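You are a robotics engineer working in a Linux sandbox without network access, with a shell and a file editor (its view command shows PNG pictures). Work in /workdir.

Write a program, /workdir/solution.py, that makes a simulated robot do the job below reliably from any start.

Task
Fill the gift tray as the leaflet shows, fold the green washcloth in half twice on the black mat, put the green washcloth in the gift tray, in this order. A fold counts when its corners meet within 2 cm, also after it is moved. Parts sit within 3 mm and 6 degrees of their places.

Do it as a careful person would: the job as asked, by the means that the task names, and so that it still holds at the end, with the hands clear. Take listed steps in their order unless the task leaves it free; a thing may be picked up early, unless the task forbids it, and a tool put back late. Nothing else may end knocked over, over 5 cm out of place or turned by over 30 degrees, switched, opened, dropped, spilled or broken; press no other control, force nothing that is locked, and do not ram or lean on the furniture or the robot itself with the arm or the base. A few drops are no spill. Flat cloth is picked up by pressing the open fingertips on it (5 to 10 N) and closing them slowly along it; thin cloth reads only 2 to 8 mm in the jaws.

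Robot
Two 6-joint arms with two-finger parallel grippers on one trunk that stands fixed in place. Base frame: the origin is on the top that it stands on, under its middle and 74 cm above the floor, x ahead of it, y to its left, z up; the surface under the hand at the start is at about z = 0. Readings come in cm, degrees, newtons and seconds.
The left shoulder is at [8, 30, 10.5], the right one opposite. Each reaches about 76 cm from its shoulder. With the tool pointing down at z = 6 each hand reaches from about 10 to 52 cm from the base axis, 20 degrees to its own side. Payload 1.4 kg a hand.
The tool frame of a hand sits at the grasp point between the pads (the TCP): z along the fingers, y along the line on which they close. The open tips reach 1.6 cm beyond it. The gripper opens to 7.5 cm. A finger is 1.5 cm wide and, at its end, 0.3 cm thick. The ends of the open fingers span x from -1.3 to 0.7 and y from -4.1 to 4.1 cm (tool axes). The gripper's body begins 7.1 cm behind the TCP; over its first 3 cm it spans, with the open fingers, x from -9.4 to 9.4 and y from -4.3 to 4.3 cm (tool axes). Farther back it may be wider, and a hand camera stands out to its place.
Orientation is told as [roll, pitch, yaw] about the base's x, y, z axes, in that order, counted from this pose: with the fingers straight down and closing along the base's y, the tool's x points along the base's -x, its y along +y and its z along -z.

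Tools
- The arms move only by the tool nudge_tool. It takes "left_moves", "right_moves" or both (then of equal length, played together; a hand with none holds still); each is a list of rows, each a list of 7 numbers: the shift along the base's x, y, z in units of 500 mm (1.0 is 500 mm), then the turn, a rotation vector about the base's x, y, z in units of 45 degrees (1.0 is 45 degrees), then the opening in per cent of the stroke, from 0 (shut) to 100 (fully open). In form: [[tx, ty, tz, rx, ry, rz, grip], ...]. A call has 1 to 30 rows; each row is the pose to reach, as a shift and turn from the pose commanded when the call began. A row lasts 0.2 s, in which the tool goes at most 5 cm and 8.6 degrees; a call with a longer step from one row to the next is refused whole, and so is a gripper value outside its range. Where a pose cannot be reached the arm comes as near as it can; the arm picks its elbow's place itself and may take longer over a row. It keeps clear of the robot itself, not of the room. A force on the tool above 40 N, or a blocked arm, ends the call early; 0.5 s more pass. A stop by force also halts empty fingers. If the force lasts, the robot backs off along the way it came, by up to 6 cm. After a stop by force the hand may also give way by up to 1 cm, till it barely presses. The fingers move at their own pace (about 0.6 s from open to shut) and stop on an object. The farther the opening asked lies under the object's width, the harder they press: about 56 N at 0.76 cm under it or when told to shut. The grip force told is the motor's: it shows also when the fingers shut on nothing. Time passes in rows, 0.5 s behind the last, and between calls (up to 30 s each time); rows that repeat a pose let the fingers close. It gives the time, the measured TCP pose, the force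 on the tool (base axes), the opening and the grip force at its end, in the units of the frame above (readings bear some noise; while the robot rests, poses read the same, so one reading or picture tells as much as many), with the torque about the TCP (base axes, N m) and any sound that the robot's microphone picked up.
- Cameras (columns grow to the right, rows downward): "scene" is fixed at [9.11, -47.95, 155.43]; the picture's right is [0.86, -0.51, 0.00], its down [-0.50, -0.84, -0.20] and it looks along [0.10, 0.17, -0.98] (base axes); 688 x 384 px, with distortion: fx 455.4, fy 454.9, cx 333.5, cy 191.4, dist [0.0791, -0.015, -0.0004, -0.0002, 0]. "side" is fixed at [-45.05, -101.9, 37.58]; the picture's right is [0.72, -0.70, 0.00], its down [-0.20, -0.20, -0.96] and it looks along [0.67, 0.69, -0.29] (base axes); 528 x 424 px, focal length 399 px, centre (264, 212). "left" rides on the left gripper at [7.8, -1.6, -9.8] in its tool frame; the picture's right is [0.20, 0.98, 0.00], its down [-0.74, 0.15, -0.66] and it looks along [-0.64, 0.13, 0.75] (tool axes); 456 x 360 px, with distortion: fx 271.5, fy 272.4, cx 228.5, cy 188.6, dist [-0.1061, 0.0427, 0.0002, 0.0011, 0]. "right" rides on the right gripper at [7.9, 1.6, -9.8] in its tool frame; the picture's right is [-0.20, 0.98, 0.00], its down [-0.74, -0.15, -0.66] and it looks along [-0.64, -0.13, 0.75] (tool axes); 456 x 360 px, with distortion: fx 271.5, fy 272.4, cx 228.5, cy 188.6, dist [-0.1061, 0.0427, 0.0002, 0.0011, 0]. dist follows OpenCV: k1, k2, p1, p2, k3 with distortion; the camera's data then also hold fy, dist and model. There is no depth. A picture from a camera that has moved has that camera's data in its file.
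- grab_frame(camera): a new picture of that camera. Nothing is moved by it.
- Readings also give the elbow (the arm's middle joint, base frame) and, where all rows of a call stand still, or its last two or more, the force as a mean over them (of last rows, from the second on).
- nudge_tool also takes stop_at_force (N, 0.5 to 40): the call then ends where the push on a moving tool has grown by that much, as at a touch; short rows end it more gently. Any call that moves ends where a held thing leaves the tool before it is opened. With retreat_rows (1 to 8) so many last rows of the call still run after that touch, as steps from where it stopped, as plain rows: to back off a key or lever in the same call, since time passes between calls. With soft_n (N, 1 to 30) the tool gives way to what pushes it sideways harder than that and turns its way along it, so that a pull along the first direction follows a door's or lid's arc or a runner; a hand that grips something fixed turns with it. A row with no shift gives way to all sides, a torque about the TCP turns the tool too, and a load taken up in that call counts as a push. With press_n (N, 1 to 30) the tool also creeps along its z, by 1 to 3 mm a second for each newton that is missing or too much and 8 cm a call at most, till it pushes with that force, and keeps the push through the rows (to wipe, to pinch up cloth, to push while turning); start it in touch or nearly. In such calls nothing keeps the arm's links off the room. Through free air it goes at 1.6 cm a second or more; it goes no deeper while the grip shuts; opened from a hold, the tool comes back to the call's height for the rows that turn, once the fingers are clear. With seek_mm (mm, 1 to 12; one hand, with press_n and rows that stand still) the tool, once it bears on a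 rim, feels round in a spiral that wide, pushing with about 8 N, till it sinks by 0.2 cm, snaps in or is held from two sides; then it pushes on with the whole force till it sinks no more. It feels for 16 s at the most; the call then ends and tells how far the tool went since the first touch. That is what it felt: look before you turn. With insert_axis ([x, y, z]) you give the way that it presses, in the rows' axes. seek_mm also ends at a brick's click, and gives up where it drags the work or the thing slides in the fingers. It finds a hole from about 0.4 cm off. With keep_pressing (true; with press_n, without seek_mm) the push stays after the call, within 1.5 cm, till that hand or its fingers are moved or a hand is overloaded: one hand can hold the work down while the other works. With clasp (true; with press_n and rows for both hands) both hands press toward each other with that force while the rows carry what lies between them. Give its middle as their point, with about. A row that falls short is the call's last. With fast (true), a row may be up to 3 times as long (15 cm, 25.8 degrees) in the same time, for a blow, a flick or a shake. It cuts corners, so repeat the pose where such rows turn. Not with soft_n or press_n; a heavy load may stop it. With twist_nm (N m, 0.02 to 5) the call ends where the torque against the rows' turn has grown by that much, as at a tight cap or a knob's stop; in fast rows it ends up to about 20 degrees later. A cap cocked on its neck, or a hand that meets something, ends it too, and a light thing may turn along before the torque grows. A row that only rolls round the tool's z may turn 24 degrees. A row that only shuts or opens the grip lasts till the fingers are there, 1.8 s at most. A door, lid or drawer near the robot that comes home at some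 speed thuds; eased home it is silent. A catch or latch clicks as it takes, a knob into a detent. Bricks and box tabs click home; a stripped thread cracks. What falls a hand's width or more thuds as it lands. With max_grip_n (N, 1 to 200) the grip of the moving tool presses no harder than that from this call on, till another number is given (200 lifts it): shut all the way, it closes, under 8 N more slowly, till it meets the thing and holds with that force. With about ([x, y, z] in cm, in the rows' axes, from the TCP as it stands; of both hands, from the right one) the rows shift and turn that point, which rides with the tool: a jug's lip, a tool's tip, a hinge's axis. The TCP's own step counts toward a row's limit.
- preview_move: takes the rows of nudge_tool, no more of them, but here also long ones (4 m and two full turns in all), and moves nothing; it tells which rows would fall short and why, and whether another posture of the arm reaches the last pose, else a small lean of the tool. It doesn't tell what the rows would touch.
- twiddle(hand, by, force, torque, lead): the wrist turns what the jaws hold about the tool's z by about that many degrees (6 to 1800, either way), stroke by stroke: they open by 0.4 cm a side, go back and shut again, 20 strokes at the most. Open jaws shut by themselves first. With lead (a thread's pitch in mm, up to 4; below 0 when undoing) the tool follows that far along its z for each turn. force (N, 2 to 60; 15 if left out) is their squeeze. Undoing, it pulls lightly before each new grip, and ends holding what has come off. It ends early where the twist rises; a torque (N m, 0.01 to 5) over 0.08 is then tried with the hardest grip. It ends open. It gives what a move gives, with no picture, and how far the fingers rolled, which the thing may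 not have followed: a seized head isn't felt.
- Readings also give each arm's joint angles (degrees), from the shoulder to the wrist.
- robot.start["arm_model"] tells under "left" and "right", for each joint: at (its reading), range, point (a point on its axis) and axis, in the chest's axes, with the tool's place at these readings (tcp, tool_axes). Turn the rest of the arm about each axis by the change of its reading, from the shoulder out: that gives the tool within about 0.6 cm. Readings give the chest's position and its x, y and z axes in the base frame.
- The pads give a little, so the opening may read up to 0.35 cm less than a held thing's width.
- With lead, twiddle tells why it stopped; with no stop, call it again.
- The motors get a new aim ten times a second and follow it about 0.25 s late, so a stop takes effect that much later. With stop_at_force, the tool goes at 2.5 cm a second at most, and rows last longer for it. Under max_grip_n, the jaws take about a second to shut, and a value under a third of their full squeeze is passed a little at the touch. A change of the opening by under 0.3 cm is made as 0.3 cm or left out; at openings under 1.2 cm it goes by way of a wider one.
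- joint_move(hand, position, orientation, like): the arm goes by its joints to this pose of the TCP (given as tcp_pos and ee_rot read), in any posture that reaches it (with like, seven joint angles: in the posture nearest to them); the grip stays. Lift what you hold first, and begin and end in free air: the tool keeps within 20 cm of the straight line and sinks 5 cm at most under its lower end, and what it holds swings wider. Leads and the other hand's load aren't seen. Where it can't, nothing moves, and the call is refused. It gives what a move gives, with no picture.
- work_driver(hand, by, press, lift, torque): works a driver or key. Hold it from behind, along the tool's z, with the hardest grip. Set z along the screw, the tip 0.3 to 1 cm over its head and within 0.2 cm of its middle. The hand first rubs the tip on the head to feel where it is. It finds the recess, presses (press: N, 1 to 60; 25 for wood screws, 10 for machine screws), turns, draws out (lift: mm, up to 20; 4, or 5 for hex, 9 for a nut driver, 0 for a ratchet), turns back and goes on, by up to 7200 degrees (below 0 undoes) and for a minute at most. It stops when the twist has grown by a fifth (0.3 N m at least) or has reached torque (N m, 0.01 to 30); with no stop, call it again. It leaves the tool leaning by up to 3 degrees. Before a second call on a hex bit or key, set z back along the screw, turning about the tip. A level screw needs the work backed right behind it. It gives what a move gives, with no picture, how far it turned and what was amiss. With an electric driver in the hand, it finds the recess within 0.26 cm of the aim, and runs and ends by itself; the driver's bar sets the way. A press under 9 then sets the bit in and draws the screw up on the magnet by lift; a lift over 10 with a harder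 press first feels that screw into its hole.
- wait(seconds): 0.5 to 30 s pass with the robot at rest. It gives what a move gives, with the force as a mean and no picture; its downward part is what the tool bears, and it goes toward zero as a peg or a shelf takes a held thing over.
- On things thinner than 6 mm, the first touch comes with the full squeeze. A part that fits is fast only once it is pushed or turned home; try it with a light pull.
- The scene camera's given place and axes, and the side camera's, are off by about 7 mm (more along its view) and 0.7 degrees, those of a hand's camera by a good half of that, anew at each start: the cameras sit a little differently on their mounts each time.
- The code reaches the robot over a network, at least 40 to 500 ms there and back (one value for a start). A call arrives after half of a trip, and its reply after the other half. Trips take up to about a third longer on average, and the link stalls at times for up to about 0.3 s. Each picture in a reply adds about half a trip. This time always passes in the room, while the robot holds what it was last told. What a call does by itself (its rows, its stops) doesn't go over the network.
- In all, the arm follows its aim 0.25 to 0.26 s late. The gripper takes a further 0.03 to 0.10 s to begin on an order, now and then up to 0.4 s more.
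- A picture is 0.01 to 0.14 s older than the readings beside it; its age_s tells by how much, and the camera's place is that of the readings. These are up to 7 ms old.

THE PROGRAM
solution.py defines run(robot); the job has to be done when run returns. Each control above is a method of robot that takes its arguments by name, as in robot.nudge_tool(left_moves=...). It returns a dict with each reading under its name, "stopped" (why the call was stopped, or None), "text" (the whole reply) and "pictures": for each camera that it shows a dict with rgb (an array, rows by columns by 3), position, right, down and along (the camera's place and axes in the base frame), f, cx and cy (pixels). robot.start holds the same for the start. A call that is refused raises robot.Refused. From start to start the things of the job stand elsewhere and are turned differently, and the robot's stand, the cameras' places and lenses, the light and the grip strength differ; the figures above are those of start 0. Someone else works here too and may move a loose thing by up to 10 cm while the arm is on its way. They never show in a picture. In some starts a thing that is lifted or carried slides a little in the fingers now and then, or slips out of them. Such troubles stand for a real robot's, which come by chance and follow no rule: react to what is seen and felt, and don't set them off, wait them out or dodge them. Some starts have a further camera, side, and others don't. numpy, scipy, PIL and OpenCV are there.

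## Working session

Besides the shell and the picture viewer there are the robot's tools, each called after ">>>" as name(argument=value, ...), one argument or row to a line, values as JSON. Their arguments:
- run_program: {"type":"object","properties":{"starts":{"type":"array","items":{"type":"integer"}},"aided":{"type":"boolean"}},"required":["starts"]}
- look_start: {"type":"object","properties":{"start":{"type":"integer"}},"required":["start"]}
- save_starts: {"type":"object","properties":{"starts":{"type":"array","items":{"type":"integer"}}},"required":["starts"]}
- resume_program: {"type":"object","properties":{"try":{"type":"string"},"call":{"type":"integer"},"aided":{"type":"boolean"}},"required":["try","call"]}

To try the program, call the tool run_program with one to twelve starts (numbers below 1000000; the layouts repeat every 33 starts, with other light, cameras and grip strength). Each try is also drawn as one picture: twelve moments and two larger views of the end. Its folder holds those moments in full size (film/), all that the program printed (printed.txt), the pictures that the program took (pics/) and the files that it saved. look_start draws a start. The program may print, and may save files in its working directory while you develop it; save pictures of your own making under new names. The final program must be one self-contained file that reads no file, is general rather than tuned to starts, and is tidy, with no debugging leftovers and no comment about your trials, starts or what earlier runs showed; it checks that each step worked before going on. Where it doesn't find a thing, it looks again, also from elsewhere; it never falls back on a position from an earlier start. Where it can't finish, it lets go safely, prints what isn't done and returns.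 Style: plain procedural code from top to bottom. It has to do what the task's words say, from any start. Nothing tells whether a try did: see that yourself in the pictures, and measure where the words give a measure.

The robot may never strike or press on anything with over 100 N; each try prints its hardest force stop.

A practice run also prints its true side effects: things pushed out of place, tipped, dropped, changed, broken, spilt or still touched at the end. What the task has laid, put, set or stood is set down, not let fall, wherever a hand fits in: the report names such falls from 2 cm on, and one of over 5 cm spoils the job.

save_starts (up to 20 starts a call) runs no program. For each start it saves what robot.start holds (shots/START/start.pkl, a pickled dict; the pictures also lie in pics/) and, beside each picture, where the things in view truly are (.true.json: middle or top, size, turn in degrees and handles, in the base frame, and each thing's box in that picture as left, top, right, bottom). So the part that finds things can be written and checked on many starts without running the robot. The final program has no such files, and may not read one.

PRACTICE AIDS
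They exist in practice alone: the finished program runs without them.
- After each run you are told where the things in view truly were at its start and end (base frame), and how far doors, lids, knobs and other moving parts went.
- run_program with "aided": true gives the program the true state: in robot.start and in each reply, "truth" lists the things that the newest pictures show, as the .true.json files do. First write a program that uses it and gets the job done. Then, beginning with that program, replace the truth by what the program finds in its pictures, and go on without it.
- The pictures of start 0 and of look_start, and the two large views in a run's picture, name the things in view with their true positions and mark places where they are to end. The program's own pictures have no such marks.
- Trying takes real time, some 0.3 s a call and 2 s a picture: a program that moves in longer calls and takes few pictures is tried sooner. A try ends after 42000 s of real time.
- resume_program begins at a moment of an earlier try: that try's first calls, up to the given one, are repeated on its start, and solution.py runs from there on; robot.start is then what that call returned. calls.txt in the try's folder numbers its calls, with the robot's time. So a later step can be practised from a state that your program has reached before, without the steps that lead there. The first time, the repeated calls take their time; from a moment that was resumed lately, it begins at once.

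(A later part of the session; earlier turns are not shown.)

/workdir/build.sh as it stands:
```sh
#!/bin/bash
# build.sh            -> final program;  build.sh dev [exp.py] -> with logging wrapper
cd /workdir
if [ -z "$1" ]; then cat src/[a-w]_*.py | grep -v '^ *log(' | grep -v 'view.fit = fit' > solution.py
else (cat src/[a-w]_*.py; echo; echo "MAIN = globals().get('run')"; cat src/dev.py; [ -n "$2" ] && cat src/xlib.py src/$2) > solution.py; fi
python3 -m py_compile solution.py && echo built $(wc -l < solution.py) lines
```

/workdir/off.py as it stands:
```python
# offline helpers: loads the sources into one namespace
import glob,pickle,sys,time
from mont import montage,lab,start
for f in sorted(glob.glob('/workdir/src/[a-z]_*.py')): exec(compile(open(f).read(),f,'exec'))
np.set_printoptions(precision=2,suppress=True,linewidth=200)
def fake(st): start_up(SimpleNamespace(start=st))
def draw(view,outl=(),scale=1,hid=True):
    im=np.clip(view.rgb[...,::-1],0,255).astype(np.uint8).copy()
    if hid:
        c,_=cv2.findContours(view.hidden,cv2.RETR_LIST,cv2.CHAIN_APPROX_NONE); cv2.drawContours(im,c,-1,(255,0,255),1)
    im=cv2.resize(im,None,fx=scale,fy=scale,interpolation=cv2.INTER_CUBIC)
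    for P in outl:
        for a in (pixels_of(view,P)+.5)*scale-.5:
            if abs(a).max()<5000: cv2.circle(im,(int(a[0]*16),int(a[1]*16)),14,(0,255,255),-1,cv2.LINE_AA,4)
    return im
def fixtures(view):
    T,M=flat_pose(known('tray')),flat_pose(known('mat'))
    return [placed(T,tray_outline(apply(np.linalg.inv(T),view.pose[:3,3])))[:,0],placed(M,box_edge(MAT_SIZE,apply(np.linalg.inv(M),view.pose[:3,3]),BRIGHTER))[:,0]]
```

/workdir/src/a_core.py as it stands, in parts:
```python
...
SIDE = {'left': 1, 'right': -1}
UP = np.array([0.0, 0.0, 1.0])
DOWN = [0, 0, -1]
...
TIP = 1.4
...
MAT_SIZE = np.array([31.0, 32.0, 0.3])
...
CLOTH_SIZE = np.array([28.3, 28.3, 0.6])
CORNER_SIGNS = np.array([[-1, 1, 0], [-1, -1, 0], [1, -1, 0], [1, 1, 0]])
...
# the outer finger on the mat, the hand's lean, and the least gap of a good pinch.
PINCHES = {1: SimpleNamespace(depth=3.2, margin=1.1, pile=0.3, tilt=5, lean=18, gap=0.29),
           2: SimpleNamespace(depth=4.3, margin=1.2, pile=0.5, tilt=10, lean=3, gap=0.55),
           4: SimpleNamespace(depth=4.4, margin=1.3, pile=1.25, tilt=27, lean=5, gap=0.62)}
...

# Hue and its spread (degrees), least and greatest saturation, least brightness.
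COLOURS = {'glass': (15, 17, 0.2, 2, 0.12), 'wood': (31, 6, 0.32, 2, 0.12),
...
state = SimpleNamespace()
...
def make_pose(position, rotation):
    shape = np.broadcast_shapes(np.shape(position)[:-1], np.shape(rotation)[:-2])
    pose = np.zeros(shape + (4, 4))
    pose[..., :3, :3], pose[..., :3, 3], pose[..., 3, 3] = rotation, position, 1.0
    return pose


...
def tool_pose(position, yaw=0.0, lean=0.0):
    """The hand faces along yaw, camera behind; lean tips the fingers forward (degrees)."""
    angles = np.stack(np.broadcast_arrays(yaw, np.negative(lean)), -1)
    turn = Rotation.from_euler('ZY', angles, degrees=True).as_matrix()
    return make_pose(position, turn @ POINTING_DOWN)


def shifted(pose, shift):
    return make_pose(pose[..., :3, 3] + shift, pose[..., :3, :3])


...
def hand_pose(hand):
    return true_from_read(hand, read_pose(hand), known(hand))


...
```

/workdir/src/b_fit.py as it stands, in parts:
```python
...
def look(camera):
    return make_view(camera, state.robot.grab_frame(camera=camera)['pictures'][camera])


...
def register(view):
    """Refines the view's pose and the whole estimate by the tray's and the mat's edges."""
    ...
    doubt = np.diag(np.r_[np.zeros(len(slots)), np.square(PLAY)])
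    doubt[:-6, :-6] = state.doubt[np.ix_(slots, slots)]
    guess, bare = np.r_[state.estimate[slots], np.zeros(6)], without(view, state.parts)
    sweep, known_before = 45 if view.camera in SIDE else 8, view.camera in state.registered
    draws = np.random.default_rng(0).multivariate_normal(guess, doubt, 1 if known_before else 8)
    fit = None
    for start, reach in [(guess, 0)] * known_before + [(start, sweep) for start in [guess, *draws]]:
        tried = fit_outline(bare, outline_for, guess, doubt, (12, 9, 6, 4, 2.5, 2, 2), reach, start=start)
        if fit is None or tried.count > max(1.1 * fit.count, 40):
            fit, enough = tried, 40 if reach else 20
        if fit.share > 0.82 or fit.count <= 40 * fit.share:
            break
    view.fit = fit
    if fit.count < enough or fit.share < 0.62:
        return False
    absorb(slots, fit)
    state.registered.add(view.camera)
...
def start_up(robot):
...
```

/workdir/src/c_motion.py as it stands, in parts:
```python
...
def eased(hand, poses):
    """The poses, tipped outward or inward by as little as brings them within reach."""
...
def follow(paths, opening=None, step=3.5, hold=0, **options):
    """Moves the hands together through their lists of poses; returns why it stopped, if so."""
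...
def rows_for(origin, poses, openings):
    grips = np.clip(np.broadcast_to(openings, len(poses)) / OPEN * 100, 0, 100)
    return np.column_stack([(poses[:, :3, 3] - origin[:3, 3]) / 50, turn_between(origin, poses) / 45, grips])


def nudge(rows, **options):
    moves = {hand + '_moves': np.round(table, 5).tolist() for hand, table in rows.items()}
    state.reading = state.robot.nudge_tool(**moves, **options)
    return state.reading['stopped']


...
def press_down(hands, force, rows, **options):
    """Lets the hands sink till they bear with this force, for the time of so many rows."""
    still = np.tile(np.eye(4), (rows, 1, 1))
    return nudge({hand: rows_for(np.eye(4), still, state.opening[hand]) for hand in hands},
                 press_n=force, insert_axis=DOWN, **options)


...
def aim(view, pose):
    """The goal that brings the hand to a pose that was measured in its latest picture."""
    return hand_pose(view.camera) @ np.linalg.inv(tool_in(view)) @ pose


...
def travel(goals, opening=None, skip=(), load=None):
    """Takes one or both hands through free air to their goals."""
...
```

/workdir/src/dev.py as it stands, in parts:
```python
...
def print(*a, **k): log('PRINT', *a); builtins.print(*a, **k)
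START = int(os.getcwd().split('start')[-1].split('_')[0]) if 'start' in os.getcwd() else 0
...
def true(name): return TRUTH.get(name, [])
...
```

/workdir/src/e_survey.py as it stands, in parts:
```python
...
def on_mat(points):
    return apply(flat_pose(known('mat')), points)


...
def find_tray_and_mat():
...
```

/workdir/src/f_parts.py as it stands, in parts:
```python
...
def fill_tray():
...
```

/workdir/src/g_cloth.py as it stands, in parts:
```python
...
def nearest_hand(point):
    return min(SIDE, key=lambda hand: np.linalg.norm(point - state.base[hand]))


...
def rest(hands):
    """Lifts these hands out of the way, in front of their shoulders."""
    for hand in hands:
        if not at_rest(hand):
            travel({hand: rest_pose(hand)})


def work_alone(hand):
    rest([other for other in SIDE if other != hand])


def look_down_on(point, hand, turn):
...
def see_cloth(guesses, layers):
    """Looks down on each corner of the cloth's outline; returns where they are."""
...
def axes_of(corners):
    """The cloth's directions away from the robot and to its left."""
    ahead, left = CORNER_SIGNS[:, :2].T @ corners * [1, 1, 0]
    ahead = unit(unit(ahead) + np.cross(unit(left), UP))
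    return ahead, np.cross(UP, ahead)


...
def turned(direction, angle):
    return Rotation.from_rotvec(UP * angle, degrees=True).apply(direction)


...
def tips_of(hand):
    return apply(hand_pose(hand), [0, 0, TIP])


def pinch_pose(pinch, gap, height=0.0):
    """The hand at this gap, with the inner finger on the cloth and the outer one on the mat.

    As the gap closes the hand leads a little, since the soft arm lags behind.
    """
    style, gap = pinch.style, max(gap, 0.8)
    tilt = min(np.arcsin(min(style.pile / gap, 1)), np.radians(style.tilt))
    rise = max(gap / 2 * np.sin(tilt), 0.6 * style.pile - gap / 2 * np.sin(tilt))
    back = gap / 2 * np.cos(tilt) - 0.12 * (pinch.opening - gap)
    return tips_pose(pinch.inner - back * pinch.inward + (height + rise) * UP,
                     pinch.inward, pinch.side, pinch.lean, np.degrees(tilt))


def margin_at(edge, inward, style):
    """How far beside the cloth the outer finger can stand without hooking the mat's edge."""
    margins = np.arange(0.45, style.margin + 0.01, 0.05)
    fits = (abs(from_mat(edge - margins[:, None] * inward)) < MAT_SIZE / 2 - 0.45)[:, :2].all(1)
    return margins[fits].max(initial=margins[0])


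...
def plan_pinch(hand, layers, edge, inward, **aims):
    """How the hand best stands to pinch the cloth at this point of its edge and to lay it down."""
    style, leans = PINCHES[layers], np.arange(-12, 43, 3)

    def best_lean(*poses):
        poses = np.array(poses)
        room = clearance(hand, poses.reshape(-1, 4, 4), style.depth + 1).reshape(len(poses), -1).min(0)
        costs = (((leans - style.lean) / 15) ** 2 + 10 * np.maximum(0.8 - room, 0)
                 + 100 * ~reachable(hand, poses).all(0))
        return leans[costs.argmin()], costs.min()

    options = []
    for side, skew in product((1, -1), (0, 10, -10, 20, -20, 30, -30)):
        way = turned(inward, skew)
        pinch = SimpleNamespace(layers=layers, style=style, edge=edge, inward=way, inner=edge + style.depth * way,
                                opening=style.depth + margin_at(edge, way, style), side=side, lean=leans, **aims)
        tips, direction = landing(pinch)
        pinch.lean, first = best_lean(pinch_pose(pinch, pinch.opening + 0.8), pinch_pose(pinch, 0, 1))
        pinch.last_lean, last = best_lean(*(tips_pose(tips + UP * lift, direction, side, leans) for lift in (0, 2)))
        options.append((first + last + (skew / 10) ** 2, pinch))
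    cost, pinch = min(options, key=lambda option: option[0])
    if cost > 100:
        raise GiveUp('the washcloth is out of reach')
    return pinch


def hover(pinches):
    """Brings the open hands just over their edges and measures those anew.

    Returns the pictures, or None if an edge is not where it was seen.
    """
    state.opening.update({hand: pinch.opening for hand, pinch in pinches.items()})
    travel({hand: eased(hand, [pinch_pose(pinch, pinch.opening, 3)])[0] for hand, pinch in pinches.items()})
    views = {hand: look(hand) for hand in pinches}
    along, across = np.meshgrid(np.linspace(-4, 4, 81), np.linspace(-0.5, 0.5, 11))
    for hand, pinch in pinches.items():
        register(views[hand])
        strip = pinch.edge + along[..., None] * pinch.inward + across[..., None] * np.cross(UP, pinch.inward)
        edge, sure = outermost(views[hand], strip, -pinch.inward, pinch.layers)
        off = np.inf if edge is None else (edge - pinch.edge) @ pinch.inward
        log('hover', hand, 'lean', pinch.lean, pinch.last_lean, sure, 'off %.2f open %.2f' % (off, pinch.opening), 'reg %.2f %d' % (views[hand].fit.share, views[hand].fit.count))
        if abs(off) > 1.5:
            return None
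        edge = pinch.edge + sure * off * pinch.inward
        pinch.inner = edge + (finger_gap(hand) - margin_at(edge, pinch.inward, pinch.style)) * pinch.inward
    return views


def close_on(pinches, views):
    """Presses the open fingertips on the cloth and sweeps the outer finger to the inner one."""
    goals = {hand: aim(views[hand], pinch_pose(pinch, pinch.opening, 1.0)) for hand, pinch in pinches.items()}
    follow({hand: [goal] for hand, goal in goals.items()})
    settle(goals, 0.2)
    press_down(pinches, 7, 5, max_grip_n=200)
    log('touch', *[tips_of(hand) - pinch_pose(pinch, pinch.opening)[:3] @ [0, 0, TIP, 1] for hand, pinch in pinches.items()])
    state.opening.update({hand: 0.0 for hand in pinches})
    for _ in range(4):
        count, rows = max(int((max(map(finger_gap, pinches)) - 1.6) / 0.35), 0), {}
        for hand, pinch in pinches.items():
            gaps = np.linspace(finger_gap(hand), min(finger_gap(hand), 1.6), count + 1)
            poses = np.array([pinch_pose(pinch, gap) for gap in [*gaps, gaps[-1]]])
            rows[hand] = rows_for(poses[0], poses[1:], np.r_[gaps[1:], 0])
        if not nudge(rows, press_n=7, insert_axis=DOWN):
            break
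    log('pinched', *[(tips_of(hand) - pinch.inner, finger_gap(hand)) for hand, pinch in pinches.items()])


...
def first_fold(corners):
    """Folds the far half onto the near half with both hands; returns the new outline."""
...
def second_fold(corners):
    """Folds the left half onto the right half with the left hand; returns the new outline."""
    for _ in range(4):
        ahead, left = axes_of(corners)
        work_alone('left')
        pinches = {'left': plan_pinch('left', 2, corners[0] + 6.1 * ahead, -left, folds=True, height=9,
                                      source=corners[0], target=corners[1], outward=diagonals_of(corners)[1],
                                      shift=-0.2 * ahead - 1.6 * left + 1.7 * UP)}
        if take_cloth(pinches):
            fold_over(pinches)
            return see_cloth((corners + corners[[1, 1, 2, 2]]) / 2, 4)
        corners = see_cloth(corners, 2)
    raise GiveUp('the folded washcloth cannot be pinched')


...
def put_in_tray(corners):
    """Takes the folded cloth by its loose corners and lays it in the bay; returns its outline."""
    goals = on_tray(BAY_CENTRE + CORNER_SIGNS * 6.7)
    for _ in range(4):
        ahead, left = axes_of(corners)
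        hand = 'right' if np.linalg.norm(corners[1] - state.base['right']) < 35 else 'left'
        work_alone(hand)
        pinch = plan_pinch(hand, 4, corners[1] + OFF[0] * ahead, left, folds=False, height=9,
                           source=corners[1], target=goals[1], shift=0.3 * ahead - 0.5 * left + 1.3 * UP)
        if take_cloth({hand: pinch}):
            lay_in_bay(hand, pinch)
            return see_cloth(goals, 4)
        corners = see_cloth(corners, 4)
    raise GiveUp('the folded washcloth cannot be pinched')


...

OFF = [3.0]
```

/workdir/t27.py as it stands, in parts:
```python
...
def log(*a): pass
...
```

View /workdir/v/a.png

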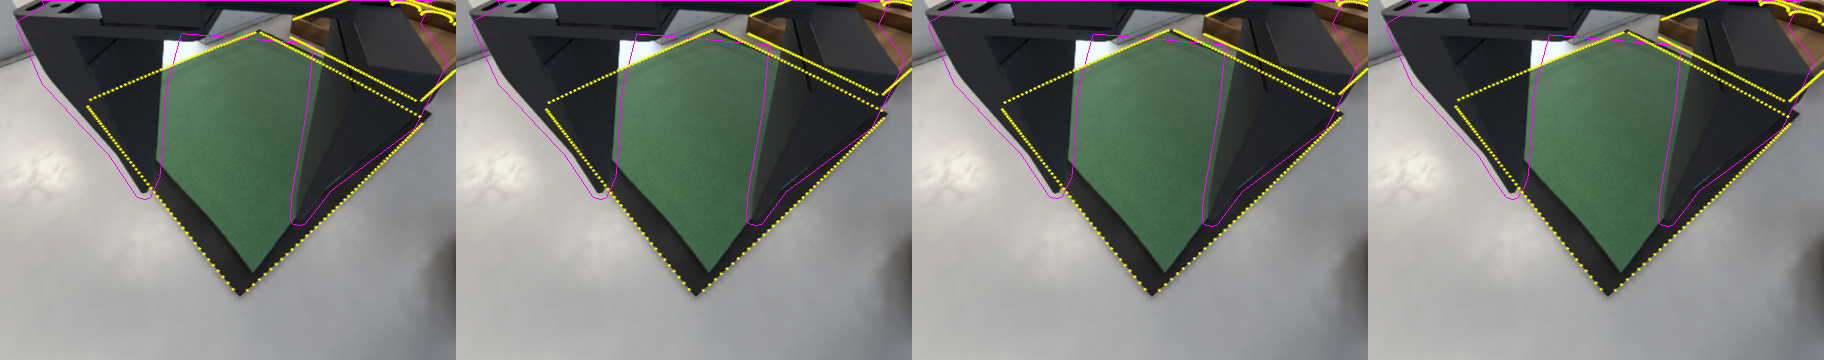

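```bash
cd /workdir && python3 - <<'E'
p='src/b_fit.py'; s=open(p).read()
s=s.replace("if fit is None or tried.count > max(1.1 * fit.count, 40):","if fit is None or tried.count >= 40 and tried.count * tried.share > 1.1 * fit.count * fit.share:")
open(p,'w').write(s)
p='src/a_core.py'; s=open(p).read()
old=s[s.index("PINCHES = {1"):s.index("# Hue and")]
s=s.replace(old,'''PINCHES = {1: SimpleNamespace(depth=3.2, margin=1.1, pile=0.3, tilt=5, lean=18, gap=0.29, lead=0.12, force=7),
           2: SimpleNamespace(depth=4.3, margin=1.4, pile=0.5, tilt=10, lean=3, gap=0.55, lead=0.0, force=7),
           4: SimpleNamespace(depth=4.4, margin=1.3, pile=1.25, tilt=27, lean=5, gap=0.62, lead=0.12, force=7)}
PILE_HEIGHT = {1: 0.6, 2: 1.0, 4: 2.0}

''')
open(p,'w').write(s)
p='src/g_cloth.py'; s=open(p).read()
s=s.replace("- 0.12 * (pinch.opening - gap)","- style.lead * (pinch.opening - gap)")
s=s.replace("""        way = turned(inward, skew)
        pinch = SimpleNamespace(layers=layers, style=style, edge=edge, inward=way, inner=edge + style.depth * way,
                                opening=style.depth + margin_at(edge, way, style), side=side, lean=leans, **aims)
""","""        way, depth = turned(inward, skew), style.depth + abs(skew) / 35
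        pinch = SimpleNamespace(layers=layers, style=style, edge=edge, inward=way, inner=edge + depth * way,
                                opening=depth + margin_at(edge, way, style), side=side, lean=leans, **aims)
""")
s=s.replace("""    state.opening.update({hand: pinch.opening for hand, pinch in pinches.items()})
    travel({hand: eased""","""    for hand, pinch in pinches.items():
        if np.linalg.norm(pinch.edge - state.base[hand]) > 55:
            look_down_on(pinch.edge, hand, 0)
    state.opening.update({hand: pinch.opening for hand, pinch in pinches.items()})
    travel({hand: eased""")
s=s.replace("""    press_down(pinches, 7, 5, max_grip_n=200)""","""    force = max(pinch.style.force for pinch in pinches.values())
    press_down(pinches, force, 5, max_grip_n=200)""").replace("nudge(rows, press_n=7,","nudge(rows, press_n=force,")
s=s.replace("OFF[0] * ahead","2.4 * ahead").replace("\n\nOFF = [3.0]\n","")
s=s.replace("shift=-0.2 * ahead - 1.6 * left","shift=0.0 * ahead - 1.7 * left")
open(p,'w').write(s)
E
cat > src/x8.py <<'E'
ORDER = [10, 11, 13, 19, 24, 3, 14, 15, 16, 17, 18, 20]
def own(): return np.array(true('green washcloth')[0]['own_corners'])
def rel(c): return (c[[0, 2, 3]] - c[1])[:, :2].ravel().round(1)
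def wipe(hand, point, way, length, force):
    yaw = np.degrees(np.arctan2(way[1], way[0])) + 90
    travel({hand: eased(hand, [tool_pose(point + (TIP + 2) * UP, yaw, 5)])[0]}, 0.0); view = look(hand); register(view); a = own()
    follow({hand: [aim(view, tool_pose(point + (TIP + .6) * UP, yaw, 5))]}); press_down([hand], force, 6); p = tips_of(hand)
    nudge({hand: rows_for(np.eye(4), make_pose(np.linspace(0, length, 7)[1:, None] * way, np.eye(3)), 0.0)}, press_n=force, insert_axis=DOWN); q = tips_of(hand)
    follow({hand: eased(hand, [shifted(hand_pose(hand), 7 * UP)])}, step=2); look(hand)
    log('WIPE', force, 'z %.1f' % p[2], 'went', (q - p).round(1), 'moved', (own() - a)[:, :2].ravel().round(1))
def MAIN(robot):
    n = ORDER.index(START)
    vars(PINCHES[2]).update([dict(lead=0, depth=4.3), dict(lead=-.1, depth=4.3), dict(lead=0, depth=3.6), dict(lead=0, depth=5.1)][n % 4])
    vars(PINCHES[4]).update([dict(), dict(lead=0), dict(lead=0.05, force=4, depth=5.2, tilt=22)][n % 3])
    log('VARIANT f2', n % 4, 'tr', n % 3)
    start_up(robot)
    try:
        find_tray_and_mat(); fill_tray()
    except GiveUp as reason: print('not done:', reason)
    except Exception: log(traceback.format_exc())
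    corners = put_in_tray(second_fold(first_fold(see_cloth(on_mat(CORNER_SIGNS * CLOTH_SIZE / 2 + UP * MAT_SIZE[2]), 1))))
    ahead, left = axes_of(corners); hand = nearest_hand(corners[1]); work_alone(hand)
    wipe(hand, corners[1] * [1, 1, 0] + 3 * ahead + (4, 7)[n // 2 % 2] * left + 2.8 * UP, -left, 1.5, (2, 5)[n % 2])
    rest(SIDE); look('scene')
E
./build.sh dev x8.py; cat t27.py | head -30; grep -h -E 'placed|lowered' runs/011_start*/out.txt | cut -c1-120 | head -40
```

```text
built 1791 lines
# kinematic dry run of the cloth steps
from t15 import *
import off
G=off.__dict__
def log(*a): pass
G['log']=log; G['TRUE_MAT']=lambda:0; G['dev_look']=lambda h:0; G['cloth_truth']=lambda:''
class Fake:
    def nudge_tool(s,**k):
        r=dict(state.reading); r['stopped']=None; msg=[]
        for h in SIDE:
            if h+'_moves' not in k: continue
            R=np.array(k[h+'_moves']); o=read_pose(h); assert len(R)<=30
            P=make_pose(o[:3,3]+R[:,:3]*50,Rotation.from_rotvec(R[:,3:6]*45,degrees=True).as_matrix()@o[:3,:3]); A=np.concatenate([[o],P])
            assert np.linalg.norm(np.diff(A[:,:3,3],axis=0),axis=1).max()<=5 and np.linalg.norm(turn_between(A[:-1],A[1:]),axis=1).max()<=8.6
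            if 'press_n' in k and not R[:,:6].any(): P=shifted(P,UP*(0.9+(dy_z[0])-apply(P[-1],[0,0,1.4])[2]))
            g=max(R[-1,6]*.075,.8); c=clearance(h,P,max(g,finger_gap(h))); j=np.degrees(joints_of(h,P))
            import inspect; who=[f.function for f in inspect.stack(0)[1:7] if f.function not in('nudge','follow','travel','grip')][:2]
            if c.min()<1.5 or not reachable(h,P).all(): print('  ',who,h,len(R),'clear %.1f at'%c.min(),P[c.argmin(),:3,3],'' if reachable(h,P).all() else j[reachable(h,P).argmin()])
            r[h+'_tcp_pos']=P[-1,:3,3]; r[h+'_ee_rot']=Rotation.from_matrix(P[-1,:3,:3]@POINTING_DOWN).as_euler('xyz',degrees=True); r[h+'_finger_gap']=g
        N[0]+=len(R)*.2+.7
        return r
dy_z=[0]
for s in (0,13):
    setup(s); N=[0]; dy=30*(s==13); state.robot=Fake()
    state.parts=[SimpleNamespace(kind=k,foot=on_tray(r*[1,1,0]+UP*SEAT_HEIGHT[k]),axis=UP,loose=False,blur=0) for r in RECESSES for k in('glass','blue')]
    G['look']=lambda h:SimpleNamespace(camera=h,pose=hand_pose(h)@camera_in_tool(h),fit=SimpleNamespace(share=1,count=1))
    G['register']=lambda v:True
    G['outermost']=lambda v,g,o,l:(g.mean((0,1)),True)
    pp=plan_pinch
    def spy(*a,**k):
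lowered glass depth 2.01 left 0.15
placed glass (array([ 0.11, -0.14,  0.05]), array([-1.5 ,  2.43, 57.23]), np.float64(0.5666666666666667))
lowered glass depth 1.32 left 1.32
placed glass (array([ 0.2 , -0.2 , -0.03]), array([ 1.33,  0.49, 57.28]), np.float64(0.8764044943820225))
lowered glass depth 2.04 left 0.17
placed glass None
lowered glass depth 0.74 left 0.70
placed glass (array([ 0.22, -0.34, -0.16]), array([ 0.09, -0.23, 57.3 ]), np.float64(0.9))
lowered glass depth 2.16 left 0.45
placed glass None
lowered glass depth 1.88 left -0.23
placed glass None
lowered blue depth 3.77 left 1.15
placed blue (array([ 0.6 , -0.13,  0.06]), array([-10.25,   2.96,  56.3 ]), np.float64(0.5555555555555556))
lowered purple depth 3.80 left 1.12
placed purple (array([ 0.74, -0.46, -0.55]), array([-7.34,  4.94, 56.61]), np.float64(0.6777777777777778))
lowered cream depth 3.83 left 0.46
placed cream (array([ 1.34, -0.59, -0.39]), array([-14.13,   6.85,  55.11]), np.float64(0.5555555555555556))
lowered pink depth 4.03 left 0.45
placed pink (array([ 0.01,  0.14, -0.55]), array([ 0.07, -1.25, 57.29]), np.float64(0.6666666666666666))
lowered glass depth 2.34 left 2.22
placed glass (array([0.08, 0.03, 0.48]), array([-7.37, -2.32, 56.78]), np.float64(0.6666666666666666))
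lowered glass depth 2.14 left -0.66
placed glass None
lowered glass depth 0.60 left 0.40
placed glass (array([ 0.35, -0.07, -0.14]), array([ 0.28,  0.29, 57.3 ]), np.float64(0.9666666666666667))
lowered glass depth 2.19 left -0.41
placed glass None
lowered glass depth 2.12 left 1.72
placed glass None
lowered blue depth 3.87 left 0.77
placed blue (array([ 0.73, -0.02,  0.13]), array([-12.79,   2.07,  55.82]), np.float64(0.5))
lowered purple depth 3.87 left 1.18
placed purple (array([ 0.6 , -0.08, -0.06]), array([-9.7 ,  1.1 , 56.46]), np.float64(0.5333333333333333))
lowered cream depth 3.57 left 0.55
placed cream (array([ 0.17,  0.06, -0.54]), array([-3.75,  0.35, 57.18]), np.float64(0.5238095238095238))
lowered pink depth 3.91 left 1.38
placed pink (array([ 0.15, -0.05, -0.02]), array([-7.81,  1.9 , 56.73]), np.float64(0.5))
lowered glass depth 2.38 left 0.88
placed glass (array([ 0.8 , -0.73, -0.13]), array([-2.44, -1.82, 57.22]), np.float64(0.5617977528089888))
```

```bash
cd /workdir
python3 t27.py 2>&1 | tail -32 | cut -c1-170
```

```text
start 0
left 1 side 1 in [-1.  0.] lean 18 18 [43.95 14.35  0.3 ] 4.1 [17.45 13.65  1.3 ] [-1.  0.  0.] 0.3s
right 1 side -1 in [-1.  0.] lean 18 18 [ 43.95 -11.35   0.3 ] 4.1 [ 17.45 -11.35   1.3 ] [-1.  0.  0.] 0.2s
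left 2 side 1 in [ 0. -1.] lean 3 3 [21.75 15.65  0.3 ] 5.6499999999999995 [ 21.75 -10.05   2.  ] [ 0. -1.  0.] 0.3s
right 4 side -1 in [-0.  1.] lean 6 6 [ 18.05 -12.65   0.3 ] 5.7 [ 24.8 -31.2   1.9] [-0.  1.  0.] 0.2s
   ['spread_out', 'lay_in_bay'] right 9 clear 0.9 at [ 24.65 -33.62   2.29] 
   ['spread_out', 'lay_in_bay'] right 4 clear 1.4 at [ 24.65 -33.62   4.04] 
time [107.20000000000002]
start 13
left 1 side -1 in [-1.  0.] lean 18 18 [43.95 44.35  0.3 ] 4.1 [17.45 43.65  1.3 ] [-1.  0.  0.] 0.3s
right 1 side -1 in [-0.94  0.34] lean 36 18 [43.95 18.65  0.3 ] 4.7214285714285715 [17.79 19.94  1.3 ] [-0.94 -0.34  0.  ] 0.3s
left 2 side 1 in [ 0. -1.] lean 3 3 [21.75 45.65  0.3 ] 5.699999999999999 [21.75 19.95  2.  ] [ 0. -1.  0.] 0.3s
left 4 side -1 in [0. 1.] lean 6 6 [18.05 17.35  0.3 ] 5.7 [24.8 -1.2  1.9] [0. 1. 0.] 0.3s
   ['spread_out', 'lay_in_bay'] left 9 clear 0.9 at [24.65 -3.62  2.29] 
   ['spread_out', 'lay_in_bay'] left 4 clear 1.4 at [24.65 -3.62  4.04] 
time [113.9]
```

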